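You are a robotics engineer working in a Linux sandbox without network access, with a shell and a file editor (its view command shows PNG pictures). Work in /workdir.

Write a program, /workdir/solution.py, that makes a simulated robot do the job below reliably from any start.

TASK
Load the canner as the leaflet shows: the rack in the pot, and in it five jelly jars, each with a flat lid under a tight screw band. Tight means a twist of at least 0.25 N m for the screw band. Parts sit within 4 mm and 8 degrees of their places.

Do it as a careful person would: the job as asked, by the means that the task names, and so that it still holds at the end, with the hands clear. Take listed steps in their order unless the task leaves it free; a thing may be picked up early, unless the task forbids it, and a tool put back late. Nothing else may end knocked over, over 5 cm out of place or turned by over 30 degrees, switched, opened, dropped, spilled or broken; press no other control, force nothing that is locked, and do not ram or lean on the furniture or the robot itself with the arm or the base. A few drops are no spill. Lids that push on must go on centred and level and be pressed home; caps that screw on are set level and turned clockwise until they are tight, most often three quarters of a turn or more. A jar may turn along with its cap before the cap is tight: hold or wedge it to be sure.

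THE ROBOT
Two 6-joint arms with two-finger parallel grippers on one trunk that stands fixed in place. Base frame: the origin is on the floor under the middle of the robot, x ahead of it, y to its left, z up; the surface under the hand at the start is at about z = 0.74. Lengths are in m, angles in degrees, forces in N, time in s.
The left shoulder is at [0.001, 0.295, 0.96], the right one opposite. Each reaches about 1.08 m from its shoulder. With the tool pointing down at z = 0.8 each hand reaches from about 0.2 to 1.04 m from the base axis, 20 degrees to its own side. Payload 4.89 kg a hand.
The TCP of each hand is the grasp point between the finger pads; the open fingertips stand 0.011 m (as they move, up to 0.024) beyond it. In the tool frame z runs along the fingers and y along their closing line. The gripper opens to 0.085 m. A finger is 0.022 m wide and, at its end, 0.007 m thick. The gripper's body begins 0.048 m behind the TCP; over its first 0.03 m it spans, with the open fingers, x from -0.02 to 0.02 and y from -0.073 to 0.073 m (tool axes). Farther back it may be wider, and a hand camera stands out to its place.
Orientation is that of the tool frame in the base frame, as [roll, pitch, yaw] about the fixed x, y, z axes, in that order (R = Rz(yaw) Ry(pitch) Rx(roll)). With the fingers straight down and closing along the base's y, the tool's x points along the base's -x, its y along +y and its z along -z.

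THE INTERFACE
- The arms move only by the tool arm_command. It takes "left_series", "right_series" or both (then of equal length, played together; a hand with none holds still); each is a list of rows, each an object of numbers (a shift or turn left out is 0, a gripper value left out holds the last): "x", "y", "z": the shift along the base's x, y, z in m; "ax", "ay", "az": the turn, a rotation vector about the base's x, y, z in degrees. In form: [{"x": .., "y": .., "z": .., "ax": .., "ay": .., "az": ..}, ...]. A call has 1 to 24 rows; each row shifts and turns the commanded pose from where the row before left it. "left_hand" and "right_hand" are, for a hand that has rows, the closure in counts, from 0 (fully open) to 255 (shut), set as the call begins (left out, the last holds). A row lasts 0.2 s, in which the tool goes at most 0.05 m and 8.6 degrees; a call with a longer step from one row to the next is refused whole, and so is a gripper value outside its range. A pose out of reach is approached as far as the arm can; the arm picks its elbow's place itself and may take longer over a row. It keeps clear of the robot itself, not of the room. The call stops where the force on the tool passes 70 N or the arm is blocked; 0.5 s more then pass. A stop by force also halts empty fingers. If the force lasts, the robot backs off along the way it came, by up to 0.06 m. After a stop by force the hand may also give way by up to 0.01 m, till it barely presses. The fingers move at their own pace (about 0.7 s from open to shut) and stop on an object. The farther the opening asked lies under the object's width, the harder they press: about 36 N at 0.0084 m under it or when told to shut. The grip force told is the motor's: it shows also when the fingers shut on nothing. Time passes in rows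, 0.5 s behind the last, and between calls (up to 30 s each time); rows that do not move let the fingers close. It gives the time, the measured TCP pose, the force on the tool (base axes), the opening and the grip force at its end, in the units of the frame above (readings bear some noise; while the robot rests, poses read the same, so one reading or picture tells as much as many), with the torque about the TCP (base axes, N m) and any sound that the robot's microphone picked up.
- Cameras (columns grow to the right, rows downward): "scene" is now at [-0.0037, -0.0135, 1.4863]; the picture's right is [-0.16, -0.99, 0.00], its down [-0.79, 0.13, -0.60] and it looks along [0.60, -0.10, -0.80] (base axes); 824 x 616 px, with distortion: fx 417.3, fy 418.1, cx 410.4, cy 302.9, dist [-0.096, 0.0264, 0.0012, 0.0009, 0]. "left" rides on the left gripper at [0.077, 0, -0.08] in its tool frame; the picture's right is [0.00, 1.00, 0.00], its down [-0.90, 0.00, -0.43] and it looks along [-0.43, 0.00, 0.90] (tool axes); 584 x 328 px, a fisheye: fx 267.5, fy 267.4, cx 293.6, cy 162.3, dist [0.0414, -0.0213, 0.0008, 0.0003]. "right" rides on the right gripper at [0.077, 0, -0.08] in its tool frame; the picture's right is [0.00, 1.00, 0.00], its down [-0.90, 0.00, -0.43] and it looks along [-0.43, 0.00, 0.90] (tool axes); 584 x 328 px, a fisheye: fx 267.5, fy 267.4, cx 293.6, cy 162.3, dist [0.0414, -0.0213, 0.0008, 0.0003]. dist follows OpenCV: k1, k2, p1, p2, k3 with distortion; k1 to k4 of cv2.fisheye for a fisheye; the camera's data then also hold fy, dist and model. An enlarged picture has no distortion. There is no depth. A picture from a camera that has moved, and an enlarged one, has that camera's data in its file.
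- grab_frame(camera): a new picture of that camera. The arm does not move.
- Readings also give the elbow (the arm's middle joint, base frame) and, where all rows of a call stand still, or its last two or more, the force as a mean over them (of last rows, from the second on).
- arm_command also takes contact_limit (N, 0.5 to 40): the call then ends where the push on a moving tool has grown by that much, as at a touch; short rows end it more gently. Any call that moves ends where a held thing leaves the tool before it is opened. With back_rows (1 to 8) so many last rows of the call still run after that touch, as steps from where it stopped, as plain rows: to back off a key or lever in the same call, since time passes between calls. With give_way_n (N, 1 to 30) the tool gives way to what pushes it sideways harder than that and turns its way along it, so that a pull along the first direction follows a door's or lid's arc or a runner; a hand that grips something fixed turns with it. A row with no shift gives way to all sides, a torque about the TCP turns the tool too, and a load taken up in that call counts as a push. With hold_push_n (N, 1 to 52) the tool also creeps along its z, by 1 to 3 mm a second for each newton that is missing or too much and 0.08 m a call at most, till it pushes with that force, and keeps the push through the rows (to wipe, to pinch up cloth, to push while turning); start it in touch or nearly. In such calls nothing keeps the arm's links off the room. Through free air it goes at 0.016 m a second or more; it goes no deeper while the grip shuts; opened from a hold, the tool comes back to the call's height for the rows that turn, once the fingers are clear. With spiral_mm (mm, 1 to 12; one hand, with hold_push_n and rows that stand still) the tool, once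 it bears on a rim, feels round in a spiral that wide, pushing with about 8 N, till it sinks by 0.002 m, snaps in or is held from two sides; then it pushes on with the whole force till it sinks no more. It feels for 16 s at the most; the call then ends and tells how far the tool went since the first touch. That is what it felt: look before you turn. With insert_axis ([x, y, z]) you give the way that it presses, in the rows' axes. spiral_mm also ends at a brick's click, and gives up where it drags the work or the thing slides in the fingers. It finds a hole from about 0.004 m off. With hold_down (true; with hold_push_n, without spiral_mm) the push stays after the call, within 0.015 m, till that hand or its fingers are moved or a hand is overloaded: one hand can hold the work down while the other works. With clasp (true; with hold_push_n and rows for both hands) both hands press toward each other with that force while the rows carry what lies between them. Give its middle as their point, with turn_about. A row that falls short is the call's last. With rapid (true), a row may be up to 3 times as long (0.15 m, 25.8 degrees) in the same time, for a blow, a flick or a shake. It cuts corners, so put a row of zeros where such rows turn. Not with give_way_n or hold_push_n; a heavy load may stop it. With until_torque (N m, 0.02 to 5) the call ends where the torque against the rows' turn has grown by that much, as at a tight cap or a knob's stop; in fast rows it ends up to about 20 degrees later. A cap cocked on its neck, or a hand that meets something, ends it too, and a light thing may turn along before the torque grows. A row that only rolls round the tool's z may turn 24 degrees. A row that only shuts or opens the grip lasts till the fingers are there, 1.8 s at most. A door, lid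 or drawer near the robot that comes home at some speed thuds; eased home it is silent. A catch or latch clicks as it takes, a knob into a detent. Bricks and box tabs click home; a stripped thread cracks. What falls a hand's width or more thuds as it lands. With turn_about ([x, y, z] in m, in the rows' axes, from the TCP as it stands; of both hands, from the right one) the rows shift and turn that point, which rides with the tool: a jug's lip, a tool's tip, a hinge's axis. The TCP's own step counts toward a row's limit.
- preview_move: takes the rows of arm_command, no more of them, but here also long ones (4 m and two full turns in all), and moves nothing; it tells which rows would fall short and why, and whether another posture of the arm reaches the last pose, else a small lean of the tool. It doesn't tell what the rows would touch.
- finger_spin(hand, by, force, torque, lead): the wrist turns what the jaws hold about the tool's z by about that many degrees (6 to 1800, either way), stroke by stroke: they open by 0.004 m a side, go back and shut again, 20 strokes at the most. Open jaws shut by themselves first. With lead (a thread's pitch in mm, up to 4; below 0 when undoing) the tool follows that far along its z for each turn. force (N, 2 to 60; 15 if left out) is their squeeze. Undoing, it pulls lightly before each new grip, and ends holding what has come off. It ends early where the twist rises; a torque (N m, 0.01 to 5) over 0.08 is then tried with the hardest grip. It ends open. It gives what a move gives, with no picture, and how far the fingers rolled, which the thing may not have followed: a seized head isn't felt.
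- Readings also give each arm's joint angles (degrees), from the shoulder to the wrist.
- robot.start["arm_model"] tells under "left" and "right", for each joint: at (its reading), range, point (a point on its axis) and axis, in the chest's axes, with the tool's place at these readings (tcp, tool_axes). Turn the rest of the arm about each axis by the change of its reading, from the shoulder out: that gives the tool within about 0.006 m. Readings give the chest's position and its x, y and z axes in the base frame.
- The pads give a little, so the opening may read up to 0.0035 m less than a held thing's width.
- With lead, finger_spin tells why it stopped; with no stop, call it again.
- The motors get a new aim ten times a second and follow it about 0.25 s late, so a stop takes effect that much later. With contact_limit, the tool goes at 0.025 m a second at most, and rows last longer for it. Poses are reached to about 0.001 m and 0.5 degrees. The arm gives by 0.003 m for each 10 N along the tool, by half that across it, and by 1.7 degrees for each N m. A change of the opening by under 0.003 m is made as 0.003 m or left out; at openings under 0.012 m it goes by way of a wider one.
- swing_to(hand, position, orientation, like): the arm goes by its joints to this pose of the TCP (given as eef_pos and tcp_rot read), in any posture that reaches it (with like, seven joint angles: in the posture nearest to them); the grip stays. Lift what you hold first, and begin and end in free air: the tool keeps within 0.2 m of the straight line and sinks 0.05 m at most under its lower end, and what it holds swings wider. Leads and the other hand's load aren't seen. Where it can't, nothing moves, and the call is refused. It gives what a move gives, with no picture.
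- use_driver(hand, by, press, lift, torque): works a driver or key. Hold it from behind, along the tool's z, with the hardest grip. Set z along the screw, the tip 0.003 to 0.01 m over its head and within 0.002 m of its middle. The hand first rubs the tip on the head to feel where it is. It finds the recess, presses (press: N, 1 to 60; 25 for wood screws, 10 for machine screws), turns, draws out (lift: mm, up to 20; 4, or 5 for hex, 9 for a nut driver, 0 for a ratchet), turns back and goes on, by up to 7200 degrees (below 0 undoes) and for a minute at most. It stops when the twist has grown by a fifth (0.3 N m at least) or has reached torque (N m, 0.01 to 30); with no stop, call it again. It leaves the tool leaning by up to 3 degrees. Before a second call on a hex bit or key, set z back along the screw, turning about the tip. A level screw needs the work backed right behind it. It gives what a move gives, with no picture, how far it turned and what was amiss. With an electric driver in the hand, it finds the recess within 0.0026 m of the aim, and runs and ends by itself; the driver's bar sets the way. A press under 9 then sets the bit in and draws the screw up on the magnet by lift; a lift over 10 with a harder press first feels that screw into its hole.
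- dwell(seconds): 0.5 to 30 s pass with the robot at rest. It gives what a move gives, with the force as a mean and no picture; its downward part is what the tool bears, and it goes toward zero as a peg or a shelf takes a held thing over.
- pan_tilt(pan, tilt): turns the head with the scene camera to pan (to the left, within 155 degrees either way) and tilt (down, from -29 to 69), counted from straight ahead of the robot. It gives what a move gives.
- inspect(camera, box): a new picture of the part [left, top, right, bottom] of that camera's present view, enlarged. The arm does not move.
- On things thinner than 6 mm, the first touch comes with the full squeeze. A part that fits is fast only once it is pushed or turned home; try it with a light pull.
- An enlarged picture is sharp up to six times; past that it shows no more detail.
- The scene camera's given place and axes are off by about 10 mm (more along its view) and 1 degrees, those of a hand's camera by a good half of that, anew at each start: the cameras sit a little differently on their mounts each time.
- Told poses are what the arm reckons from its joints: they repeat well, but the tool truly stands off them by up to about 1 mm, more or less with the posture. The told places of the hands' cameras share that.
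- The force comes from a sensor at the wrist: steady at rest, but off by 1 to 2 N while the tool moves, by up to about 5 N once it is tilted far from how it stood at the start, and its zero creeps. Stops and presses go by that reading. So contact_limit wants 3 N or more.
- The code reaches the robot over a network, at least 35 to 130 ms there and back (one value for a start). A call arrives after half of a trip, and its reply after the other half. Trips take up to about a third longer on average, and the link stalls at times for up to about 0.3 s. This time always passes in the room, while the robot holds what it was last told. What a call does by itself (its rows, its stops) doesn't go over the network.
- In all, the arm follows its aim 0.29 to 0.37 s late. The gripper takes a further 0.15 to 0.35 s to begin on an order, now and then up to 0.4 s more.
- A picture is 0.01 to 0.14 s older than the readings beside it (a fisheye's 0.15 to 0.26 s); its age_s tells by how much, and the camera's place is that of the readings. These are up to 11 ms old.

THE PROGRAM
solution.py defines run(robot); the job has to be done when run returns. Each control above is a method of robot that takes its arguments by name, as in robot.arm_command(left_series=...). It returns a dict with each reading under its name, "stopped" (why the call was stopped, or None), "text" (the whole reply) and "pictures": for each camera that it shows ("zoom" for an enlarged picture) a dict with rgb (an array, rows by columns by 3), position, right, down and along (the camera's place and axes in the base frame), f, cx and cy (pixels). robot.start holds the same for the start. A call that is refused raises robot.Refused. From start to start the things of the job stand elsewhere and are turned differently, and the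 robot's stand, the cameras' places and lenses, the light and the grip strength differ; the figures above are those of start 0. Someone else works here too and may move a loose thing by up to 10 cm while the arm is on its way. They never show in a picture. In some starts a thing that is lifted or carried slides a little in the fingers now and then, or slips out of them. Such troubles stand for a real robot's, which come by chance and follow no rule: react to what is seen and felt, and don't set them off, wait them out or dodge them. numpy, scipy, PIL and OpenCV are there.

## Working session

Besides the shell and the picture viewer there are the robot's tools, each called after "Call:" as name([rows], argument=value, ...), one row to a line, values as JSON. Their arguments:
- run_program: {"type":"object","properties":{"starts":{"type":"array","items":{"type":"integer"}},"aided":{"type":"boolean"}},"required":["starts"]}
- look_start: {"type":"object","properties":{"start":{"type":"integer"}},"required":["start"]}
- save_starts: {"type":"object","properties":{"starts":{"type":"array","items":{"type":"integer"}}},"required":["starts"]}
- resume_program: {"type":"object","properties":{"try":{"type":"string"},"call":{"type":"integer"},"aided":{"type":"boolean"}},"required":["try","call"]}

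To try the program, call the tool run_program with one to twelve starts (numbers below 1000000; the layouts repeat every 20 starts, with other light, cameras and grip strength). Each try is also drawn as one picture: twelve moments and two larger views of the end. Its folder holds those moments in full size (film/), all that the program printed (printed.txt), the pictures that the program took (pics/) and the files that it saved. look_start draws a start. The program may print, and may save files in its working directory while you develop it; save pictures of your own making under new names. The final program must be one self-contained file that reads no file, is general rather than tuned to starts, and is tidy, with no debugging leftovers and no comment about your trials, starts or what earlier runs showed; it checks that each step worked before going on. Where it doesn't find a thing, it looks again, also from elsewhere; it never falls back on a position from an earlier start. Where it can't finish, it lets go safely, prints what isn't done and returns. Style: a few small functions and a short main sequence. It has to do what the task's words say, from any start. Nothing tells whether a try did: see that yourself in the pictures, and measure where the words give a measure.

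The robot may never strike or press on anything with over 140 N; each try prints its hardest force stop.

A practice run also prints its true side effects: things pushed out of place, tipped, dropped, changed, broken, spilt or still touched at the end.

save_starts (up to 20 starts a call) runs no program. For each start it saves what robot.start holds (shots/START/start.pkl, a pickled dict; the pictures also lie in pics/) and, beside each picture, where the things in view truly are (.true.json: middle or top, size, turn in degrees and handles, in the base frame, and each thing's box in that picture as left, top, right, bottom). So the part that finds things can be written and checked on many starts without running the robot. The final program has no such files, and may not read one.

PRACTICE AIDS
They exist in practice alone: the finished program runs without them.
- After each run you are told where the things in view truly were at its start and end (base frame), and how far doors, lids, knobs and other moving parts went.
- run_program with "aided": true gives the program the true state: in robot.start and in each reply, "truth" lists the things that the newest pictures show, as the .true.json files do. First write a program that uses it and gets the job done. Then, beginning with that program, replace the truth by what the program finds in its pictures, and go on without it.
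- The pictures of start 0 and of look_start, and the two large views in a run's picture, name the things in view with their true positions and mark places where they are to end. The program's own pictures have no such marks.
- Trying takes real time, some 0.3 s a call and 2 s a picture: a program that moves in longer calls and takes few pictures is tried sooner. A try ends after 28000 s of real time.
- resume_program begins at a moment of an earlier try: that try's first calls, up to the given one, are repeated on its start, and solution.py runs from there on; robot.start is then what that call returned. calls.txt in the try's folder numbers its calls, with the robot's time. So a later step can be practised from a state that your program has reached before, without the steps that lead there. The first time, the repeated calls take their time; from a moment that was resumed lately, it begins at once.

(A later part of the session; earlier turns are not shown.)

```bash
cd /workdir/dev; cat src/d_job.py
```

```text
# ---------------------------------------------------------------- finding

def overviews(arm):
    """Pictures of the table, each from another place than the one before."""
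    def scene():
        return View(arm.robot.grab_frame(camera='scene')['pictures']['scene'])

    arm.park()
    yield scene()
    pan, tilt = arm.robot.start['head pan, tilt']
    for turn in (25, -25, 0):
        arm.robot.pan_tilt(pan=pan + turn, tilt=tilt)
        yield scene()
    for x, y in ((0.45, 0.45), (0.65, 0.45), (0.65, 0.15), (0.45, 0.15), (0.45, -0.1)):
        yield arm.look_from(np.array([x, y * arm.sign, 0]), 1.1)


def waiting(view, kind, middle, half, pot=None):
    """Things of a kind on the table, but for those that are seen through the pot's mouth."""
    def in_pot(p):
        return pot is not None and apart(p + (view.origin - p) * (POT.z - p[2]) / (view.origin[2] - p[2]), pot) < 0.122

    return [p for p in spot(view, kind, at_height(middle, kind.z), half) if 0.28 < p[0] < 1.1 and not in_pot(p)]


def search(arm, kind, pot=None):
    """Roughly where things of that kind wait, the plainest first."""
    for view in overviews(arm):
        found = waiting(view, kind, (0.7, 0), 0.85, pot)
        if found:
            return found
    raise Trouble(f'no {kind.name} is to be seen')


def nearest(view, kind, guess, pot=None):
    found = waiting(view, kind, guess, 0.16, pot)
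    if not found:
        raise Trouble(f'the {kind.name} is not where it was')
    return min(found, key=lambda p: apart(p, guess))


def calibrate(arm, middle):
    """Find how the hand's camera sits, from views of the rack at several turns of the wrist."""
    sightings, across = [], heading(arm.azimuth(middle) + 90)
    for z, turn, aside in ((LOOK_Z, 0, 0.06), (TRAVEL_Z, 75, 0), (TRAVEL_Z, -75, 0), (TRAVEL_Z, 0, -0.05)):
        view = arm.look_from(middle + aside * across, z, turn)
        sightings.append((view.picture, fit_rack(view, middle)))
    mount, misfit = fit_mount(sightings)
    if misfit > 0.002:
        raise Trouble('the views of the rack do not agree')
    arm.mount = mount


class Canner:
    """What is known of the pot and the rack in it."""

    def __init__(self):
        self.pot = self.handles = self.rack = None

    def see_pot(self, view, guess):
        self.pot = fit_circle(view, POT, nearest(view, POT, guess), window=0.015)
        self.handles = handle_bearing(view, self.pot)

    def survey(self, arm):
        """Measure the pot and the rack anew; where they do not show, look from another side."""
        for turn in (0, 90, -90):
            view = arm.look_from(self.pot, LOOK_Z, turn)
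            with suppress(Trouble):
                self.see_pot(view, self.pot)
                self.rack = fit_rack(view, at_height(self.pot, PLATE_IN_POT), self.rack and self.rack.yaw)
                return
        raise Trouble('the pot with the rack in it is not to be seen')

    def track(self, view):
        """Measure the rack anew, in a pot that has to stand where it stood."""
        pot = fit_circle(view, POT, self.pot)
        self.rack = fit_rack(view, at_height(pot, PLATE_IN_POT), self.rack.yaw)

    def seat(self, number, kind):
        """Where the circle of a thing of that kind belongs in a ring."""
        return at_height(seats(self.rack.centre, self.rack.yaw)[number], GRIPS[kind.name].seated)

    def obstacles(self):
        handles = [self.pot + side * 0.125 * heading(self.handles) for side in (-1, 1)]
        return [(*self.pot[:2], -1, POT_RADIUS, POT.z), *((*h[:2], -1, 0.04, POT.z) for h in handles)]

    def obstacles_inside(self, number):
        others = np.delete(seats(self.rack.centre, self.rack.yaw), number, axis=0)
        return [(*self.pot[:2], 0.1205, POT_RADIUS, POT.z), (*self.rack.centre[:2], -1, 0.014, KNOB_TOP),
                *((*other[:2], -1, 0.03, POT.z) for other in others)]


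# ---------------------------------------------------------------- handling

def retry(step, arm, *args, again=None):
    """Do a step; if it fails, take the hand away and begin anew, with `again` if that is given."""
    for tries_left in reversed(range(5)):
        try:
            return step(arm, *args)
        except Trouble as trouble:
            NOTE('trouble', step.__name__, trouble)
            if not tries_left:
                raise
            arm.park()
            step = again or step


def arm_for(arms, points):
    """The arm with the shorter way to the points; the other one makes room."""
    chosen, other = sorted(arms, key=lambda arm: max(apart(p, arm.shoulder) for p in points))
    other.park()
    return chosen


def holds(arm, grip):
    return arm.reading('width') > grip.squeeze + 0.0012 and arm.reading('gripper_force') > 3


def hover(centre, grip, stance):
    """The TCP with the fingertips a little above the thing."""
    return tcp_for(centre, grip, stance) + (grip.top - grip.rise + 0.014) * UP


def grasp(arm, kind, centre, stance):
    """Go down round the thing and shut the jaws on it."""
    grip = GRIPS[kind.name]
    arm.go(hover(centre, grip, stance), stance=stance, opening=grip.opening)
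    if arm.touch(tcp_for(centre, grip, stance)) > 0.003:
        raise Trouble(f'the fingers met something beside the {kind.name}')
    arm.jaws(grip.squeeze)
    if not holds(arm, grip):
        arm.jaws(grip.opening)
        raise Trouble(f'the jaws missed the {kind.name}')


def carry(arm, kind, *points, **options):
    """Move with the thing in the jaws, and make sure that it is still there."""
    grip = GRIPS[kind.name]
    if not arm.move(*points, **options) and holds(arm, grip):
        arm.go(points[-1], **options)
    if not holds(arm, grip):
        raise Trouble(f'the {kind.name} slipped out')


@contextmanager
def holding(arm, kind, height):
    """Lift what has been grasped and let go of it at the end: where it came from, if there is trouble."""
    grip, home, stance = GRIPS[kind.name], arm.tcp, arm.stance()
    try:
        carry(arm, kind, at_height(home, height))
        yield
    except Trouble:
        if holds(arm, grip):
            arm.rise(height)
            arm.go(at_height(home, height), stance=stance)
            arm.touch(home - 0.004 * UP)
        raise
    finally:
        arm.jaws(grip.opening)
        arm.rise()


# ---------------------------------------------------------------- the rack

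def ring_bearing(canner, arms):
    """As in the leaflet a ring lies midway between the handles: on the far side, unless that is out of reach."""
    def all_in_reach(yaw):
        return all(any(apart(seat, arm.shoulder) < UPRIGHT_REACH for arm in arms) for seat in seats(canner.pot, yaw))

    far = (canner.handles + 180) % 180 - 90
    return far if all_in_reach(far) else far + 180


def plan_rack(arm, rack, canner, ring):
    """Stances to take the rack and to set it into the pot with a ring at that bearing."""
    grip = GRIPS['rack']
    yaw_here = arm.azimuth(rack.centre)
    aligned = yaw_here + ring - rack.yaw
    yaw_there = aligned + 72 * round((arm.azimuth(canner.pot) - aligned) / 72)
    for tilt in range(0, 25, 2):
        ends = (rack.centre, (yaw_here, tilt)), (canner.pot, (yaw_there, tilt))
        if all(arm.reaches(at_height(tcp_for(c, grip, s), RACK_TRAVEL_Z), tool_axes(*s)) for c, s in ends):
            return ends[0][1], ends[1][1]
    raise Trouble('the rack is out of reach')


def load_rack(arm, canner, arms):
    grip = GRIPS['rack']
    pot = search(arm, POT)[0]
    guess = search(arm, RACK, pot)[0]
    pot_picture = arm.look_from(pot, LOOK_Z).picture
    view = arm.look_from(guess, LOOK_Z)
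    rack = fit_rack(view, nearest(view, RACK, guess, pot))
    calibrate(arm, rack.centre)
    canner.see_pot(View(pot_picture, arm.mount), pot)
    ring = ring_bearing(canner, arms)
    for _ in range(4):
        taking, _ = plan_rack(arm, rack, canner, ring)
        arm.go(at_height(tcp_for(rack.centre, grip, taking), TRAVEL_Z), stance=taking, opening=grip.opening)
        view, before = arm.look(), rack.centre
        rack = fit_rack(view, nearest(view, RACK, before, pot))
        if apart(rack.centre, before) < 0.005:
            break
    taking, setting = plan_rack(arm, rack, canner, ring)
    grasp(arm, RACK, rack.centre, taking)
    with holding(arm, RACK, RACK_TRAVEL_Z):
        goal = tcp_for(at_height(canner.pot, grip.seated), grip, setting)
        carry(arm, RACK, at_height(goal, RACK_TRAVEL_Z), stance=setting)
        if arm.touch(goal + (grip.entry - 0.005) * UP) > 0.003:
            raise Trouble('the rack met the rim')
        carry(arm, RACK, goal + 0.02 * UP)
        arm.touch(goal - 0.004 * UP)


def centre_rack(arm, canner):
    """See that the rack sits in the middle of the pot and in line with its handles; else move it by its knob."""
    grip = GRIPS['rack']
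    for _ in range(4):
        canner.survey(arm)
        askew = (canner.rack.yaw - canner.handles + 90 + 18) % 36 - 18
        NOTE('rack off', canner.rack.centre - canner.pot, askew)
        if apart(canner.rack.centre, canner.pot) < grip.slack and abs(askew) < 3:
            return
        stance = arm.azimuth(canner.pot), 0
        arm.go(at_height(canner.rack.centre, TRAVEL_Z), stance=stance, opening=grip.opening)
        grasp(arm, RACK, canner.rack.centre, stance)
        goal = tcp_for(at_height(canner.pot, grip.seated), grip, stance)
        arm.move(arm.tcp + 0.003 * UP, goal + 0.003 * UP, stance=(stance[0] - askew, 0), pace=0.002)
        arm.move(arm.tcp - 0.003 * UP)
        arm.jaws(grip.opening)
    raise Trouble('the rack does not stay in the middle of the pot')


# ---------------------------------------------------------------- jars, lids and bands

def surroundings(view, kind, centre, canner):
    """What stands round a thing that is to be picked up; the leaflet stands behind the lids."""
    tubes = canner.obstacles() + ([(centre[0] + 1.08, centre[1], -1, 1.0, 1.05)] if kind is LID else [])
    for other in (JAR, LID, BAND) if view else ():
        tubes += [(*p[:2], -1, 0.03, other.z + GRIPS[other.name].top)
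                  for p in waiting(view, other, centre, 0.16, canner.pot) if apart(p, centre) > 0.04]
    return tubes


def go_above(arm, grip, centre, stance):
    arm.rise()
    arm.go(at_height(tcp_for(centre, grip, stance), TRAVEL_Z), stance=stance, opening=grip.opening)


def approach(arm, kind, centre, canner, number):
    """Go close above a thing that waits about there; its exact place and the stances to take and to set it."""
    grip = GRIPS[kind.name]

    def plan(view):
        return plan_carry(arm, grip, centre, surroundings(view, kind, centre, canner),
                          canner.seat(number, kind), canner.obstacles_inside(number))

    taking, _ = plan(None)
    for _ in range(3):
        go_above(arm, grip, centre, taking)
        view = arm.look()
        centre = nearest(view, kind, centre, canner.pot)
        taking, setting = plan(view)
        NOTE('plan', kind.name, number, centre, np.round(taking), np.round(setting))
        if apart(tcp_for(centre, grip, taking), arm.tcp) > 0.03 or abs(taking[0] - arm.stance()[0]) > 15:
            go_above(arm, grip, centre, taking)
        arm.go(hover(centre, grip, taking) + 0.015 * UP, stance=taking)
        with suppress(Trouble):
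            return fit_circle(arm.look(zoom=True), kind, centre), taking, setting
    raise Trouble(f'the {kind.name} does not stay in its place')


def round_knob(start, end, knob):
    """Waypoints at travel height that keep a hanging jar off the rack's knob."""
    start, end, knob = (at_height(p, TRAVEL_Z) for p in (start, end, knob))
    closest = min(np.linspace(start, end, 50), key=lambda p: apart(p, knob))
    if apart(closest, knob) > 0.06:
        return [end]
    side = heading(bearing(end - start) + 90)
    return [knob + math.copysign(0.08, side @ (closest - knob)) * side, end]


def seen_in_place(view, kind, canner, number):
    """Where a thing of that kind truly is in a ring; for a band, where the lid shows through it."""
    shown = LID if kind is BAND else kind
    centre = fit_circle(view, shown, canner.seat(number, shown))
    if kind is BAND:
        NOTE('banded', edge_support(view, BAND_ROUND_LID, centre[None], 0))
    if kind is BAND and edge_support(view, BAND_ROUND_LID, centre[None], 0) < 0.4:
        raise Trouble('there is no band on the lid')
    return centre


def set_down(arm, kind, canner, number, stance):
    """Bring the held thing into its ring or onto its jar, feeling about if it bears on an edge; where it belongs."""
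    grip, target = GRIPS[kind.name], canner.seat(number, kind)
    offset = target - tcp_for(target, grip, stance)
    carry(arm, kind, *round_knob(arm.tcp, target - offset, canner.rack.centre), stance=stance)
    close_up = arm.look(zoom=True)
    held = fit_circle(close_up, kind, arm.tcp + offset - 0.003 * UP, window=0.006, free_height=True) - arm.tcp
    NOTE('in hand', np.round((held - offset) * 1000, 1))
    if kind is JAR:
        canner.track(arm.look())
        target = canner.seat(number, kind)
    else:
        target = at_height(seen_in_place(close_up, JAR if kind is LID else LID, canner, number), grip.seated)
    goal, home = target - held, max(0.4 * grip.entry, 0.0035)
    carry(arm, kind, goal + (grip.entry + 0.005) * UP)
    arm.touch(goal - 0.006 * UP, grip.push, pace=0.003)
    NOTE('left', np.round((arm.tcp - goal) * 1000, 1))
    if arm.tcp[2] > goal[2] + home:
        arm.send([STILL] * 2, hold_push_n=10, spiral_mm=3, insert_axis=[0, 0, -1])
        NOTE('spiral', np.round((arm.tcp - goal) * 1000, 1))
    if arm.tcp[2] > goal[2] + home:
        raise Trouble(f'the {kind.name} does not go into its place')
    return target


def settle(arm, kind, canner, number, centre, taking, setting):
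    """Take the thing at centre to its ring, and set it anew till it is seen to sit well."""
    for _ in range(3):
        grasp(arm, kind, centre, taking)
        with holding(arm, kind, TRAVEL_Z):
            target = set_down(arm, kind, canner, number, setting)
        centre, taking = seen_in_place(arm.look(zoom=True), kind, canner, number), setting
        NOTE('placed', np.round((centre - target) * 1000, 1))
        if apart(centre, target) < GRIPS[kind.name].slack:
            return
    raise Trouble(f'the {kind.name} does not stay in its place')


def place(arm, kind, canner, number, stock):
    """Fetch a jar, a lid or a band for a ring, from the next of the places where such things were seen."""
    stock += [] if stock else search(arm, kind, canner.pot)
    settle(arm, kind, canner, number, *approach(arm, kind, stock.pop(0), canner, number))


def place_again(arm, kind, canner, number, stock):
    """After a mishap, see first how the canner stands and whether the thing has come to its ring all the same."""
    canner.survey(arm)
    grip, seat, inside = GRIPS[kind.name], canner.seat(number, kind), canner.obstacles_inside(number)
    view = arm.look_from(seat, TRAVEL_Z, zoom=True)
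    try:
        centre = seen_in_place(view, kind, canner, number)
    except Trouble:
        return place(arm, kind, canner, number, stock)
    if kind is not BAND:
        taking, setting = plan_carry(arm, grip, centre, inside, seat, inside)
        go_above(arm, grip, centre, taking)
        settle(arm, kind, canner, number, centre, taking, setting)


# ---------------------------------------------------------------- tightening

def press(arm, push, unloaded):
    """Bring the downward push to that force, offsetting how the wrist gives outward under it."""
    plane, floor = arm.azimuth(arm.tcp), arm.tcp[2] - 0.008
    per_newton = np.append(-0.000085 * heading(plane) - 0.00045 * UP, 0.03 * heading(plane + 90))
    for _ in range(5):
        missing = push - arm.reading('force')[2] + unloaded
        rows = math.ceil(abs(missing) / 16)
        if abs(missing) < 3 or not arm.send([per_newton * missing / rows] * rows) or arm.tcp[2] < floor:
            break
    return arm.reading('force')[2] - unloaded > 0.7 * push


def screw_stroke(arm, seated):
    """One stroke of the wrist on a band: down its thread, and on under a hard push; the greatest twist there."""
    wound = arm.azimuth(seated) + STROKE / 2
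    arm.go(seated + 0.012 * UP, stance=(wound, 0), opening=SCREW_OPENING)
    unloaded, untwisted, twist = arm.reading('force')[2], arm.reading('wrist_torque')[2], 0
    height = arm.touch(seated - 0.003 * UP) - 0.003
    NOTE('height', round(height * 1000, 1))
    run_down = np.clip(360 * height / THREAD_PITCH + 20, 20, STROKE)
    if height > -0.0025 and press(arm, RUNNING_PUSH, unloaded) and arm.roll(-run_down, 20, THREAD_PITCH):
        for _ in range(int((STROKE - run_down) / 33) if arm.tcp[2] < seated[2] + 0.002 else 0):
            if twist >= TIGHT or not (press(arm, HOLDING_PUSH, unloaded) and arm.roll(-33, 8.4)):
                break
            twist = max(twist, arm.reading('wrist_torque')[2] - untwisted)
    press(arm, 0, unloaded)
    arm.go(at_height(arm.tcp, seated[2] + 0.014))
    arm.roll(wound - arm.stance()[0], 22)
    return twist


def tighten(arm, canner, number):
    """Screw a band on, till it has taken the twist."""
    for _ in range(2):
        view = arm.look_from(canner.seat(number, BAND), TRAVEL_Z, STROKE / 2, zoom=True)
        centre = seen_in_place(view, BAND, canner, number)
        for _ in range(2):
            twist = screw_stroke(arm, at_height(centre, SEATED_TCP))
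            NOTE('twist', twist); STATE(arm, centre)
            if twist >= TIGHT:
                return arm.rise()
    raise Trouble('a band does not take the twist')


def tighten_again(arm, canner, number):
    canner.survey(arm)
    tighten(arm, canner, number)


def run(robot):
    arms, canner = (Arm(robot, 'left'), Arm(robot, 'right')), Canner()
    for arm in arms:
        arm.park()
    arm = arm_for(arms, search(arm, RACK)[:1])
    retry(load_rack, arm, canner, arms)
    retry(centre_rack, arm, canner)
    arm.park()
    retry(calibrate, arms[arm is arms[0]], canner.rack.centre)
    for kind in (JAR, LID, BAND):
        for arm in arms:
            arm.park()
        stock = search(arm, kind, canner.pot)
        arm = arm_for(arms, stock[:5])
        for number in range(5):
            retry(place, arm, kind, canner, number, stock, again=place_again)
    for number in sorted(range(5), key=lambda n: -canner.seat(n, BAND)[1]):
        arm = arm_for(arms, [canner.seat(number, BAND)])
        try:
            retry(tighten, arm, canner, number, again=tighten_again)
        except Trouble as trouble:
            print(trouble)
    retry(centre_rack, arm_for(arms, [canner.pot]), canner)
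    for arm in arms:
        arm.park()
```

```bash
cd /workdir/dev; cat src/b_vision.py; cat src/z_dev.py; cat build.sh; cat x2.py
```

```text
# ---------------------------------------------------------------- seeing

class View:
    """A picture with its camera's geometry; mount corrects the camera's told pose."""

    def __init__(self, picture, mount=np.zeros(6)):
        told = Rotation.from_matrix(np.column_stack([picture[k] for k in ('right', 'down', 'along')]))
        self.picture, self.logs = picture, np.log(picture['rgb'].astype(np.float32) + 10)
        self.origin = np.array(picture['position']) + told.apply(mount[:3])
        self.axes = (told * Rotation.from_rotvec(mount[3:])).as_matrix()
        self.focal = np.array([picture['f'], picture.get('fy', picture['f'])])
        self.middle = np.array([picture['cx'], picture['cy']])

    def project(self, points):
        local = (points - self.origin) @ self.axes
        x, y = np.moveaxis(local[..., :2] / np.maximum(local[..., 2:], 1e-3), -1, 0)
        r2, k = x * x + y * y + 1e-12, self.picture.get('dist')
        if self.picture.get('model') == 'fisheye':
            angle = np.arctan(np.sqrt(r2))
            gain = angle * np.polyval([*k[3::-1], 1], angle ** 2) / np.sqrt(r2)
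            x, y = x * gain, y * gain
        elif self.picture.get('model'):
            gain = np.polyval([k[4], k[1], k[0], 1], np.minimum(r2, 2.5))
            x, y = (x * gain + 2 * k[2] * x * y + k[3] * (r2 + 2 * x * x),
                    y * gain + 2 * k[3] * x * y + k[2] * (r2 + 2 * y * y))
        return np.stack([x, y], -1) * self.focal + self.middle

    def colours(self, points):
        """Log colours at a 2-D array of points, NaN outside the picture."""
        return cv2.remap(self.logs, self.project(points).astype(np.float32), None, cv2.INTER_LINEAR,
                         borderValue=[math.nan] * 3)

    def from_above(self, middle, half, step):
        """The level plane through middle as a map: its points and their log colours."""
        ticks = np.arange(-half, half + step / 2, step)
        points = np.stack(np.broadcast_arrays(middle[0] + ticks[:, None], middle[1] + ticks, middle[2]), -1)
        return points, self.colours(points)


def heading(degrees):
    angle = np.radians(degrees)
    return np.stack([np.cos(angle), np.sin(angle), 0 * angle], -1)


def bearing(way):
    return math.degrees(math.atan2(way[1], way[0]))


def apart(a, b):
    return math.hypot(a[0] - b[0], a[1] - b[1])


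def at_height(point, z):
    return np.array([point[0], point[1], z])


def spot(view, kind, middle, half):
    """Rough places of things of a kind, best first: circles whose colour stands out on most sides."""
    step = kind.outside / 16
    points, colours = view.from_above(middle, half + kind.outside, step)
    shades = cv2.GaussianBlur(colours, (5, 5), 1) @ np.float32(kind.tints).T
    shades = np.pad(shades, ((16, 16), (16, 16), (0, 0)), constant_values=math.nan)

    def shifted(offset):
        i, j = 16 + np.rint(offset[:2] / step).astype(int)
        return shades[i:i + len(points), j:j + len(points)]

    contrast = np.nan_to_num([(shifted(way * kind.inside) - shifted(way * kind.outside)).min(-1)
                              for way in heading(np.arange(0, 360, 15))], nan=-1)
    score = np.sort(contrast, 0)[kind.hidden:kind.hidden + 8].mean(0)
    peaks = (score == ndimage.maximum_filter(score, 25)) & (score > LIMIT)
    peaks &= np.linalg.norm(points[..., :2] - middle[:2], axis=-1) < half
    SC[:]=np.sort(score[peaks])[::-1]
    return list(points[peaks][np.argsort(-score[peaks])])
SC=[];LIMIT=1


def edge_support(view, edges, centres, gap, phase=0):
    """How well the edges show round each of the centres, from 0 to 1; a thread begins at the phase."""
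    turns = np.arange(60) / 60
    ways, support = heading(phase + 360 * turns), 0
    for edge in edges:
        line = edge.radius * ways + np.outer(edge.rise + edge.pitch * turns, UP)
        inner, outer = (view.colours(centres[:, None] + line + side * max(gap, edge.gap) * ways) for side in (-1, 1))
        step = np.linalg.norm(inner - outer, axis=-1) if edge.tint is None else (inner - outer) @ edge.tint
        support += np.tanh(np.nan_to_num(step).clip(0) / 0.4).mean(1)
    return support / len(edges)


def fit_circle(view, kind, guess, window=0.008, free_height=False):
    """The exact centre of a round thing near guess."""
    sight = (guess - view.origin) / (guess - view.origin)[2]

    def best_fit(phase):
        centre, spacing, ticks = np.array(guess), window / 5, range(-5, 6)
        while spacing > 0.00008:
            steps = [(i, j, 0) + 2 * k * sight for i in ticks for j in ticks for k in (ticks if free_height else [0])]
            centres = centre + np.array(steps) * spacing
            support = edge_support(view, kind.edges, centres, spacing, phase)
            centre, spacing, ticks = centres[support.argmax()], spacing / 2, range(-2, 3)
        return support.max(), centre

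    support, centre = max(map(best_fit, range(0, 360, 45) if kind.edges[0].pitch else [0]), key=lambda fit: fit[0])
    SUP[:]=[support]
    if support < kind.plain:
        raise Trouble(f'the {kind.name} does not show where it should be')
    return centre
SUP=[]


def rack_dots(view, middle):
    """The dark dots on the rack's plate, whose middle is about there."""
    points, colours = view.from_above(middle, 0.125, 0.0005)
    grey = colours[..., :2].mean(-1)
    dark = np.nan_to_num(cv2.GaussianBlur(grey, (0, 0), 7) - cv2.GaussianBlur(grey, (0, 0), 2.5))
    inside = np.linalg.norm(points - middle, axis=-1) < 0.11
    i, j = np.nonzero((dark == ndimage.maximum_filter(dark, 13)) & (dark > 0.15) & inside)
    shifts = [(after - before) / (4 * dark[i, j] - 2 * after - 2 * before + 1e-9) for before, after in
              ((dark[i - 1, j], dark[i + 1, j]), (dark[i, j - 1], dark[i, j + 1]))]
    return points[i, j] + 0.0005 * np.column_stack([*shifts, 0 * i])


def seats(centre, yaw):
    return centre + SEAT_CIRCLE * heading(yaw + 72 * np.arange(5))


def dot_grid(dots, middle):
    """The dots that lie on one square grid, and their cells in it as complex numbers."""
    grids = np.array([heading(np.array([angle, angle + 90])).T / (DOT_PITCH * scale)
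                      for angle in np.arange(0, 90, 0.5) for scale in np.arange(0.95, 1.055, 0.01)])
    waves = np.exp(2j * math.pi * (dots - middle) @ grids).sum(1)
    best = np.abs(waves).sum(1).argmax()
    cells = (dots - middle) @ grids[best] - np.angle(waves[best]) / (2 * math.pi)
    fits = np.abs(cells - cells.round()).max(1) < 0.2
    return dots[fits], cells[fits].round() @ [1, 1j]


Rack = namedtuple('Rack', 'centre yaw dots pixels')


def fit_rack(view, middle, yaw=None):
    """The rack's centre and a ring's bearing, with its dots in its own axes and in the picture.

    The grid leaves open which dot is the middle: the rings tell, or else the known middle and yaw."""
    candidates = rack_dots(view, middle)
    dots, cells = dot_grid(candidates, middle)
    if len(dots) < 15 + 0.25 * len(candidates):
        raise Trouble('the rack does not show clearly')
    pitch, origin = np.polyfit(cells, dots @ [1, 1j, 0], 1)
    racks = []
    for cell in (i + 1j * j for i in (-1, 0, 1) for j in (-1, 0, 1)):
        for turn in (1, 1j, -1, -1j):
            centre, own = origin + pitch * cell, (cells - cell) / turn * DOT_PITCH
            racks.append(Rack(np.array([centre.real, centre.imag, middle[2]]), np.angle(pitch * turn, deg=True),
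                              np.column_stack([own.real, own.imag, 0 * own.real]), view.project(dots)))
    if yaw is None:
        return max(racks, key=lambda r: edge_support(view, RING_EDGES, seats(r.centre, r.yaw), 0.001).sum())
    return min(racks, key=lambda r: np.linalg.norm(seats(r.centre, r.yaw) - seats(middle, yaw)))


def handle_bearing(view, pot):
    """The line through the pot's two handles: blue bars that stand off its wall."""
    angles = np.arange(0, 360.0)
    bars = pot - 0.015 * UP + np.linspace(-0.028, 0.028, 15)[:, None, None] * heading(angles + 90)
    inner, bar, outer = (view.colours(bars + r * heading(angles)) @ BLUE for r in (0.140, 0.149, 0.158))
    score = np.nan_to_num(bar - np.maximum(inner, outer)).clip(0).mean(0)
    return angles[ndimage.gaussian_filter1d(score[:180] + score[180:], 3, mode='wrap').argmax()]


def fit_mount(sightings):
    """The camera's mount that explains the rack's dots in several (picture, rack) pairs, and the misfit.

    Each picture may be off by a little more, as the arm stands a little off its told pose."""
    first = sightings[0][1]

    def misfits(x):
        centre, turn, slack = np.append(x[6:8], first.centre[2]), Rotation.from_rotvec(x[8] * UP), x[9:].reshape(-1, 6)
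        errors = [View(picture, x[:6] + off).project(centre + turn.apply(rack.dots)) - rack.pixels
                  for (picture, rack), off in zip(sightings, slack)]
        return np.concatenate([*errors, np.vstack([slack, x[:6] / 8]) * np.repeat([200, 50], 3)], axis=None)

    guess = [*np.zeros(6), *first.centre[:2], math.radians(first.yaw), *np.zeros(6 * len(sightings))]
    x = least_squares(misfits, guess, loss='soft_l1', f_scale=0.5, x_scale=0.01, max_nfev=30).x
    FIT[:]=x
    return x[:6], np.abs(x[9:].reshape(-1, 6)[:, :3]).max()
FIT=[]


# ================================================================ development only
import pickle, time, traceback
_LOG = []
_S = dict(truth=[], n=0, arms={}, seen={})
np.set_printoptions(precision=4, suppress=True, linewidth=200)
NAMES = dict(jar='jelly jar', lid='flat lid', band='screw band', pot='canner pot', rack='jar rack')
RISE = dict(jar=JAR.z - 0.779, lid=0.001, band=0.008, pot=0.0505, rack=-0.060)


def P(*a):
    if not _LOG:
        _LOG.append(open('log.txt', 'w'))
    print(*a, file=_LOG[0], flush=True)


def NOTE(*a):
    P('  #', *[x for x in a if not isinstance(x, View)])


def STATE(arm, near):
    """true state round a jar, from a new picture"""
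    if not _S['truth']:
        return
    arm.robot.grab_frame(camera=arm.side)
    out, yaws = [], {}
    for name in NAMES:
        T = [t for t in _S['truth'] if t['name'] == NAMES[name]]
        if T:
            t = min(T, key=lambda t: apart(t['centre'], near))
            if name in ('pot', 'rack') or apart(t['centre'], near) < 0.02:
                out.append('%s %s y%d t%d' % (name, t['centre'], t['yaw'], t['tilt'])); yaws[name] = t['yaw']
    P('   TRUE', ' | '.join(out), 'REL %d' % ((yaws['band'] - yaws['jar'] + 180) % 360 - 180) if 'band' in yaws and 'jar' in yaws else '')


def truth_near(name, p):
    T = [t for t in _S['truth'] if t['name'] == NAMES[name]]
    if not T:
        return None, None
    t = min(T, key=lambda t: np.linalg.norm(np.array(t['centre']) + RISE[name] * UP - p))
    return np.array(t['centre']) + RISE[name] * UP, t


class Spy:
    def __init__(s, robot):
        s._r, s.start, s.Refused, s._n, s._last = robot, robot.start, robot.Refused, 0, robot.start
        _S['truth'] = robot.start.get('truth') or []

    def __getattr__(s, name):
        def call(**kw):
            s._n += 1
            r = getattr(s._r, name)(**kw)
            if r.get('truth'):
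                _S['truth'] = r['truth']
            if name in ('grab_frame', 'inspect'):
                pic = dict(list(r['pictures'].values())[0])
                pic['rgb'] = cv2.imencode('.png', pic['rgb'])[1]
                side = kw['camera']
                arm = _S['arms'].get(side)
                stack = [f.name for f in traceback.extract_stack()[:-1] if f.name[0] != '_' and f.name not in ('<module>', 'retry', 'run', 'look', 'run_path')][-3:]
                pickle.dump(dict(pic=pic, truth=r.get('truth'), cam=side, zoom=name == 'inspect', stack=stack, mount=arm and arm.mount,
                                 p=s._last.get(side + '_eef_pos'), rot=s._last.get(side + '_tcp_rot'), w=s._last.get(side + '_width')),
                            open('v%04d.pkl' % s._n, 'wb'))
                P('%4d' % s._n, 'PIC', side, name[:4], '/'.join(stack))
            else:
                s._last = r
                for side in ('left', 'right'):
                    if side + '_series' in kw or kw.get('hand') == side:
                        g = lambda k: r.get(side + '_' + k)
                        arm = _S['arms'].get(side)
                        rows = kw.get(side + '_series', [])
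                        aim = arm.tcp + np.sum([[w.get(k, 0) for k in 'xyz'] for w in rows] + [[0, 0, 0]], 0) if arm else 0
                        opt = {k.replace(side + '_', ''): v for k, v in kw.items() if not k.endswith('series')}
                        ex = [k[:70] for k in r if 'reach' in k or 'sound' in k or 'heard' in k]
                        P('%4d %6.1f' % (s._n, r['clock']), side[0], len(rows), opt or '', g('eef_pos'), 'd', np.round((g('eef_pos') - aim) * 1000, 1), g('tcp_rot'),
                          'F', g('mean force') or g('force'), 'T', g('wrist_torque'), 'w', g('width'), g('gripper_force'), (r['stopped'] or '')[:100], ex or '',
                          [r[k] for k in r if 'sound' in k] or '')
            return r
        return call


_init = Arm.__init__


def _init2(self, robot, side):
    if side not in robot.start['pictures']:
        robot.start['pictures'][side] = robot.grab_frame(camera=side)['pictures'][side]
    _init(self, robot, side)
    _S['arms'][side] = self


Arm.__init__ = _init2
_fit_circle, _fit_rack, _fit_mount, _handles = fit_circle, fit_rack, fit_mount, handle_bearing
OVERRIDE = set()


def fit_circle(view, kind, guess, **o):
    try:
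        c = _fit_circle(view, kind, guess, **o)
    except Trouble:
        P('     fit', kind.name, 'FAILS near', guess, 'sup %.2f' % SUP[0])
        raise
    t, info = truth_near(kind.name, guess if c is None else c)
    err = ''
    if t is not None and c is not None:
        a = bearing(c - view.origin)
        err = 'err(away,side,z) %s tilt %s' % (np.round(np.array([heading(a), heading(a + 90), UP]) @ (c - t) * 1000, 1), info['tilt'])
    P('     fit', kind.name, o or '', c, 'sup %.2f' % SUP[0], 'spot', np.round(SC[:1], 2), err)
    if t is not None and kind.name in OVERRIDE and np.linalg.norm(t - guess) < 0.02:
        return t if o.get('free_height') else at_height(t, guess[2])
    return c


def fit_rack(view, middle, yaw=None):
    try:
        r = _fit_rack(view, middle, yaw)
    except Trouble:
        P('     fit rack FAILS')
        raise
    t, info = truth_near('rack', middle)
    if r is None:
        P('     fit rack None')
    else:
        P('     fit rack', r.centre, '%.1f' % r.yaw, len(r.dots), '' if t is None else 'err %s %.1f' % (np.round((r.centre - t) * 1000, 1), (r.yaw - info['yaw'] - 90 + 36) % 72 - 36))
    return r


def fit_mount(s):
    m, e = _fit_mount(s)
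    P('     mount', np.round(m[:3] * 1000, 1), np.round(np.degrees(m[3:]), 2), 'misfit %.1f' % (e * 1000))
    return m, e


def handle_bearing(view, pot):
    a = _handles(view, pot)
    t, info = truth_near('pot', pot)
    P('     handles', a, '' if t is None else 'err %.0f' % ((a - info['yaw'] + 90) % 180 - 90))
    return a


_run = run


def run(robot):
    t0 = time.time()
    try:
        (globals().get('experiment') or _run)(Spy(robot))
    except Exception:
        P(traceback.format_exc())
        print(traceback.format_exc()[-300:])
    P('real time', time.time() - t0, 'cpu', time.process_time())
#!/bin/bash
# build.sh [extra files]: development build
cd /workdir/dev; cat src/a_head.py src/b_vision.py src/c_arm.py src/d_job.py src/z_dev.py "$@" > ../solution.py; python3 -m py_compile ../solution.py && wc -l ../solution.py


def experiment(robot):
    robot.start = dict(robot.dwell(seconds=0.5)); robot.start['pictures'] = {}
    arm = Arm(robot, 'left')
    base = arm.tcp; z = base[2]
    STATE(arm, base)
    for dx, dy in ((0, 1), (1, 0), (0, -1), (-1, 0), (0, 1.6), (0, -1.6), (1.6, 0), (-1.6, 0), (0, 2.2), (0, -2.2), (2.2, 0), (-2.2, 0)):
        goal = base + np.array([dx, dy, 0]) / 1000
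        arm.move(arm.tcp + 0.004 * UP, at_height(arm.tcp, z + 0.012), goal + 0.012 * UP, pace=0.01)
        arm.move(goal - 0.003 * UP, pace=0.005, contact_limit=4)
        NOTE('offset', dx, dy, np.round((arm.tcp - base) * 1000, 1))
        if arm.tcp[2] > z + 0.0015:
            STATE(arm, base)
            arm.move(goal - 0.006 * UP, pace=0.002, contact_limit=14)
            NOTE(' pushed', np.round((arm.tcp - base) * 1000, 1))
        if arm.tcp[2] > z + 0.0015:
            STATE(arm, base)
            arm.send([STILL] * 2, hold_push_n=10, spiral_mm=3)
            NOTE(' spiral', np.round((arm.tcp - base) * 1000, 1), arm.reply['text'][:300])
        STATE(arm, base)
        arm.jaws(0.064)
        STATE(arm, base)
        arm.move(at_height(arm.tcp, z))
        arm.jaws(0.050)
        base = at_height(arm.tcp, z)
```

```bash
cd /workdir; ls; ls runs | tail -30; ls start0 start0/pics; ls *.png dev/*.png 2>/dev/null; ls /tmp/*.png | head -50
```

```text
__pycache__
dev
pics
runs
shots
solution.py
start0
002_start0
003_start0
004_start0
004_start14
004_start3
005_start0
006_start0
007_start0
008_start0
009_start0
010_start0
011_start0
012_start0
013_start1
013_start14
013_start17
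014_start0
015_start0
016_start0
017_start14
017_start17
017_start3
018_start14
018_start17
018_start3
019_start0
020_start0
021_start14
021_start17
021_start3
start0:
pics

start0/pics:
000_left.json
000_left.png
000_right.json
000_right.png
000_scene.json
000_scene.png
/tmp/m.png
```

View /workdir/start0/pics/000_scene.png

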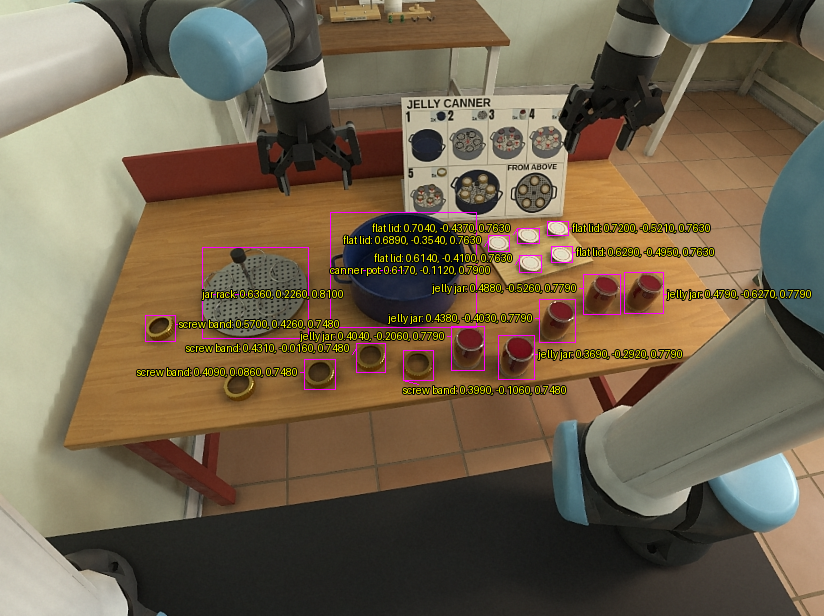

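```bash
cd /workdir; cat dev/lg.sh; awk '$1>=283 && $1<=345 || /^  #/ && p {p=1; print} $1>345 && $1+0==$1 {exit}' runs/021_start17/log.txt | cut -c1-230 | head -110
```

```text
#!/bin/bash
# compact view of a press log
grep -v PIC $1/log.txt | sed -E 's/ d \[[^]]*\]//; s/stopped in row/STOP/; s/\((left|right) hand\)://; s/ \| pot [^|]*//; s/ \| lid [^|]*\|/ |/; s/,//g; s/ t0//g; s/0\.([0-9]{3,4})/.\1/g' | cut -c1-${2:-165}
 283  432.4 l 24  [0.8301, -0.0518, 0.9238] d [-10.5 -46.   -1.2] [-179.5, 5.7, -121.4] F [0.0, -1.2, 0.2] T [0.17, 0.02, 0.01] w 0.0696 0.0  ['left hand out of reach, approached as far as the arm can'] 
 284  433.7 l 3  [0.8319, -0.0404, 0.924] d [-0.   0.3  0.2] [-178.5, 5.2, -105.6] F [-0.1, -0.9, 0.3] T [0.1, 0.0, 0.0] w 0.0696 0.1   
 285  436.4 l 10  [0.8416, 0.0051, 0.9248] d [-0.8 -0.3 -0.2] [-179.0, 0.3, -41.7] F [0.1, -0.8, 0.1] T [0.11, 0.03, 0.01] w 0.0696 0.1   
 286 PIC left insp tighten/look_from
  # banded [0.934]
 287  437.8 l 3 {'hand': 133} [0.8412, 0.0064, 0.8703] d [-0.  0.  0.] [180.0, -0.3, -39.1] F [0.1, -0.7, 0.7] T [0.1, 0.01, 0.01] w 0.0403 0.0   
 288  439.2 l 5 {'contact_limit': 4} [0.8412, 0.0061, 0.864] d [-0.  -0.3  8.7] [180.0, -0.2, -39.1] F [0.0, -0.6, 1.5] T [0.08, 0.03, 0.01] w 0.0403 0.7 stopped in row 4 (left hand): the force on the tool changed by as much as wa
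  # height 5.7
 289  440.3 l 2  [0.841, 0.0061, 0.8637] d [ 1.1 -0.5  7. ] [179.9, -0.2, -39.1] F [0.7, -0.4, 12.2] T [0.13, -0.02, 0.0] w 0.0413 0.8   
 290  441.2 l 1  [0.8406, 0.0059, 0.8635] d [ 0.  -0.4  2.3] [-179.9, -0.3, -39.1] F [1.8, -0.6, 15.5] T [0.14, -0.07, 0.01] w 0.0415 1.9   
 291  445.2 l 16  [0.8406, 0.006, 0.8598] d [ 0.   0.1 -0.1] [179.9, 0.2, 1.1] F [-0.1, -0.7, 15.6] T [0.07, -0.02, 0.05] w 0.042 2.1   
 292  446.1 l 1  [0.8406, 0.0058, 0.8602] d [-1.2  0.2 -6.3] [179.9, 0.1, 1.0] F [-0.5, -1.1, 5.9] T [0.14, 0.02, 0.0] w 0.0408 0.5   
 293  447.0 l 1  [0.8406, 0.0057, 0.8602] d [-0.4  0.  -2.3] [-180.0, 0.2, 1.0] F [-0.3, -1.0, 2.9] T [0.14, -0.02, 0.0] w 0.0408 0.5   
 294  448.1 l 2  [0.8404, 0.0057, 0.8721] d [-0.2  0.  -0.2] [179.9, 0.2, 1.0] F [0.2, -0.5, -0.3] T [0.07, 0.03, 0.0] w 0.0403 0.0   
 295  451.8 l 15  [0.841, 0.0059, 0.8719] d [ 0.6  0.2 -0.2] [180.0, 0.0, -39.0] F [-0.1, -0.3, 0.2] T [0.04, -0.02, 0.0] w 0.0403 0.1   
  # twist 0
 296 PIC left grab tighten/STATE
 297  453.0 l 2 {'hand': 133} [0.8411, 0.007, 0.8701] d [-0.1  0.6 -0.2] [-180.0, 0.0, -39.2] F [0.0, -1.0, 0.5] T [0.13, 0.0, -0.01] w 0.0403 0.0   
 298  454.5 l 4 {'contact_limit': 4} [0.8409, 0.0059, 0.8602] d [-0.3 -0.5  4.9] [-180.0, 0.0, -39.2] F [0.2, -0.6, 1.6] T [0.07, 0.07, 0.01] w 0.0408 0.5 stopped in row 4 (left hand): the force on the tool changed by as much as w
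  # height 1.9
 299  455.4 l 1  [0.8409, 0.0059, 0.8599] d [ 1.3 -0.4  6.9] [-180.0, 0.1, -39.2] F [0.4, -0.4, 12.8] T [0.17, -0.01, 0.01] w 0.0413 1.4   
 300  456.3 l 1  [0.8406, 0.006, 0.8598] d [ 0.1 -0.   2. ] [-180.0, -0.2, -39.2] F [2.9, -2.6, 14.8] T [0.13, -0.03, 0.02] w 0.0415 2.5   
 301  459.1 l 10  [0.8404, 0.0057, 0.8583] d [-0.2 -0.3  0.6] [-179.9, 0.1, 129.9] F [-0.6, -1.6, 17.3] T [-0.03, 0.14, 0.12] w 0.042 3.1   
 302  460.6 l 3  [0.8398, 0.0053, 0.8565] d [ 3.1 -1.7 19. ] [180.0, 0.0, 129.8] F [4.0, -3.7, 46.2] T [0.07, -0.14, 0.02] w 0.0485 14.7   
 303  462.7 l 2  [0.8389, 0.0069, 0.8351] d [  0.5   1.1 -13.6] [-179.3, -1.1, 129.8] F [7.9, -2.3, 22.9] T [0.08, -0.22, -0.02] w 0.0881 4.6   
 304  463.8 l 2  [0.8376, 0.0074, 0.8345] d [ -3.1   1.1 -10.7] [-179.1, -1.2, 129.8] F [4.1, -1.1, 7.3] T [0.06, -0.03, 0.01] w 0.0864 3.6   
 305  464.7 l 1  [0.8376, 0.007, 0.8382] d [-0.5 -0.2  0.6] [-179.2, -0.9, 129.9] F [1.6, -0.3, 8.0] T [0.03, 0.01, -0.01] w 0.0816 4.7   
 306  465.6 l 1  [0.8379, 0.0071, 0.843] d [-0.3  0.3  1.4] [-179.3, -0.9, 129.9] F [0.5, -0.1, 10.5] T [0.08, -0.03, 0.0] w 0.0751 6.6   
 307  466.4 l 1  [0.838, 0.0069, 0.8493] d [-0.7  0.1  1.8] [-179.4, -0.5, 129.8] F [-2.8, 1.5, 15.5] T [-0.01, 0.05, -0.02] w 0.0643 8.7   
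 308  467.6 l 1  [0.8389, 0.0066, 0.8565] d [-0.3  0.1  0.4] [-179.6, -0.2, 129.8] F [-2.8, 0.6, 14.6] T [0.04, 0.06, 0.0] w 0.0456 3.6   
 309  468.5 l 2  [0.8391, 0.0064, 0.8645] d [ 0.2 -0.2 -7.8] [179.9, -0.6, 129.8] F [0.2, -0.2, 0.3] T [0.02, 0.04, 0.0] w 0.0437 0.0 stopped in row 2 (left hand): the held thing left the tool; the commanded pose is now the measur
 310  469.6 l 2  [0.8389, 0.0064, 0.8722] d [ 0.  -0.2 -0.1] [180.0, -0.6, 129.8] F [-0.1, -0.6, -0.1] T [0.1, -0.01, 0.0] w 0.0408 0.0   
 311  472.1 l 9  [0.8387, 0.0068, 0.8721] d [-0.2  0.4 -0.1] [-179.9, 0.5, -39.3] F [0.3, -0.7, 0.0] T [0.1, 0.05, 0.01] w 0.0408 0.1   
  # twist 0
 312 PIC left grab tighten/STATE
 313  473.5 l 3  [0.8387, 0.0067, 0.9255] d [ 0.  -0.1  0.5] [-179.9, 0.5, -39.3] F [-0.3, -0.8, -0.2] T [0.12, -0.05, -0.03] w 0.0408 0.1   
 314  474.6 l 2  [0.8425, 0.0059, 0.9242] d [ 0.1  0.5 -0.8] [179.9, 0.1, -39.3] F [0.0, -0.7, 0.1] T [0.11, 0.0, -0.01] w 0.0408 0.0   
 315 PIC left insp tighten/look_from
  # banded [0.9707]
 316  476.1 l 3 {'hand': 133} [0.8403, 0.004, 0.871] d [-0.3 -0.9  0.7] [179.9, 0.1, -39.3] F [0.0, -0.6, 0.4] T [0.09, 0.0, 0.02] w 0.0408 0.1   
 317  477.7 l 5 {'contact_limit': 4} [0.8411, 0.005, 0.8587] d [0.5 0.1 3.4] [179.9, 0.1, -39.3] F [-0.2, -0.7, 1.3] T [0.11, -0.01, 0.02] w 0.0408 0.1 stopped in row 5 (left hand): the force on the tool changed by as much as was 
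  # height 0.4
 318  478.8 l 2  [0.8411, 0.005, 0.8584] d [ 1.3 -0.5  6.9] [179.9, 0.1, -39.3] F [0.4, -0.2, 12.1] T [0.12, -0.07, 0.02] w 0.0415 1.4   
 319  479.7 l 1  [0.8407, 0.0048, 0.8582] d [ 0.  -0.3  2.2] [180.0, -0.1, -39.3] F [1.5, -0.5, 15.5] T [0.13, -0.1, 0.02] w 0.042 1.9   
 320  481.0 l 3  [0.8407, 0.0048, 0.8582] d [0.  0.  0.6] [180.0, 0.0, -95.1] F [-0.2, -0.6, 17.2] T [0.11, 0.02, 0.12] w 0.0425 3.2   
 321  483.8 l 3  [0.8393, 0.0053, 0.849] d [ 2.3 -0.8 11.6] [179.2, 0.1, -95.1] F [3.4, -2.7, 31.7] T [0.13, -0.13, 0.01] w 0.0677 14.4   
 322  485.5 l 2  [0.8393, 0.0058, 0.8571] d [-2.5  1.4 -6. ] [179.2, 0.0, -95.2] F [-0.9, 0.0, 25.9] T [0.14, 0.17, -0.02] w 0.0461 6.7   
 323  487.3 l 2  [0.8408, 0.0059, 0.8594] d [-0.5  0.8 -9.2] [179.8, -0.1, -95.2] F [1.4, -1.0, 9.3] T [0.11, -0.29, 0.0] w 0.0365 2.0   
 324  488.6 l 1  [0.8413, 0.0059, 0.859] d [-0.2  0.2 -4.4] [179.7, -0.1, -95.2] F [-0.6, -0.3, 0.8] T [0.04, -0.03, -0.01] w 0.0413 0.1 stopped in row 1 (left hand): the held thing left the tool; the commanded pose is now the mea
 325  489.7 l 2  [0.8415, 0.0056, 0.8721] d [ 0.2 -0.3 -0.2] [-179.8, -0.1, -95.2] F [0.1, -0.5, -0.5] T [0.07, 0.03, -0.02] w 0.0413 0.0   
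 326  491.1 l 3  [0.8415, 0.0057, 0.8721] d [0.  0.1 0. ] [-179.9, -0.1, -39.3] F [-0.1, -0.5, 0.3] T [0.06, 0.0, -0.02] w 0.0413 0.0   
  # twist 0
 327 PIC left grab tighten/STATE
 328  492.3 l 2 {'hand': 133} [0.8405, 0.0047, 0.8701] d [-0.1 -0.2 -0.2] [-179.8, -0.1, -39.5] F [0.4, -0.4, 0.5] T [0.05, 0.06, -0.01] w 0.0413 0.2   
 329  493.8 l 4 {'contact_limit': 4} [0.8405, 0.0048, 0.859] d [-0.1 -0.1  3.7] [179.5, 0.0, -39.5] F [-0.3, -1.1, 1.6] T [0.12, -0.01, 0.0] w 0.0413 0.2 stopped in row 4 (left hand): the force on the tool changed by as much as wa
  # height 0.7
 330  494.7 l 1  [0.8405, 0.0049, 0.8585] d [ 1.3 -0.3  6.7] [179.6, 0.0, -39.5] F [0.2, -0.2, 11.5] T [0.19, -0.12, 0.0] w 0.042 1.9   
 331  495.6 l 1  [0.8402, 0.0049, 0.8583] d [ 0.2 -0.2  2.5] [179.7, -0.2, -39.5] F [1.8, -0.7, 16.7] T [0.19, -0.07, 0.0] w 0.0425 2.4   
 332  497.3 l 5  [0.8402, 0.0054, 0.8582] d [0.  0.5 0.8] [179.6, -0.3, -122.4] F [-0.4, -0.2, 17.5] T [0.12, -0.01, 0.13] w 0.0427 3.6   
 333  499.8 l 3  [0.8396, 0.006, 0.8586] d [ 3.1 -0.7 21.1] [179.9, -0.3, -122.3] F [3.1, 0.5, 52.7] T [0.18, -0.07, -0.01] w 0.0379 15.8   
 334  501.3 l 1  [0.8378, 0.0068, 0.8342] d [ -0.9   0.5 -19.5] [178.9, -0.6, -122.3] F [6.5, -1.2, 19.3] T [0.06, -0.19, 0.0] w 0.0881 4.7   
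 335  502.4 l 2  [0.8375, 0.0068, 0.8355] d [-1.8  0.5 -7.2] [178.2, -0.7, -122.3] F [3.6, -0.9, 8.4] T [0.1, -0.05, 0.0] w 0.0864 4.5   
 336  503.3 l 1  [0.8377, 0.0068, 0.8395] d [-0.4  0.2  0.4] [178.5, -0.5, -122.3] F [1.0, 1.4, 9.5] T [0.15, -0.02, -0.02] w 0.0816 5.7   
 337  504.2 l 1  [0.8377, 0.0068, 0.8454] d [-0.7  0.3  1.9] [179.0, -0.7, -122.7] F [0.1, 1.4, 12.3] T [0.21, 0.02, 0.0] w 0.0725 8.1   
 338  505.1 l 1  [0.8381, 0.0062, 0.8562] d [-0.5 -0.3  5.5] [179.2, -0.4, -122.6] F [-3.9, 2.3, 22.1] T [0.38, 0.16, -0.01] w 0.0475 7.2   
 339  507.0 l 2  [0.8397, 0.0054, 0.859] d [-0.1 -0.2 -6.9] [179.5, -0.4, -122.6] F [-0.4, -0.3, 0.1] T [0.05, -0.06, 0.01] w 0.0408 0.0 stopped in row 2 (left hand): the held thing left the tool; the commanded pose is now the mea
 340  508.1 l 2  [0.8397, 0.0056, 0.8725] d [0.  0.2 0.2] [-180.0, -0.1, -122.6] F [0.0, -0.8, -0.1] T [0.11, 0.01, -0.02] w 0.0408 0.0   
 341  509.6 l 4  [0.8396, 0.0058, 0.8724] d [-0.1  0.2 -0.1] [179.4, 0.0, -39.1] F [0.1, -0.6, -0.2] T [0.1, 0.04, -0.02] w 0.0408 0.0   
  # twist 0
 342 PIC left grab tighten/STATE
  # trouble tighten a band does not take the twist
 343  510.9 l 3  [0.8399, 0.0051, 0.9252] d [ 0.3 -0.7  0.2] [-179.9, -0.1, -39.3] F [-0.1, -0.9, -0.2] T [0.13, 0.0, -0.01] w 0.0408 0.2   
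 344  515.5 l 19  [0.4492, 0.4194, 1.0992] d [-0.8 -0.6 -0.8] [180.0, 0.2, -179.9] F [0.0, -0.9, -0.3] T [0.13, 0.02, 0.0] w 0.0408 0.0   
 345  519.0 l 14  [0.7822, -0.0494, 1.0005] d [0.7 0.3 0.5] [-179.9, -0.1, 155.7] F [-0.3, -0.7, -0.4] T [0.09, -0.01, -0.01] w 0.0408 0.0   
```

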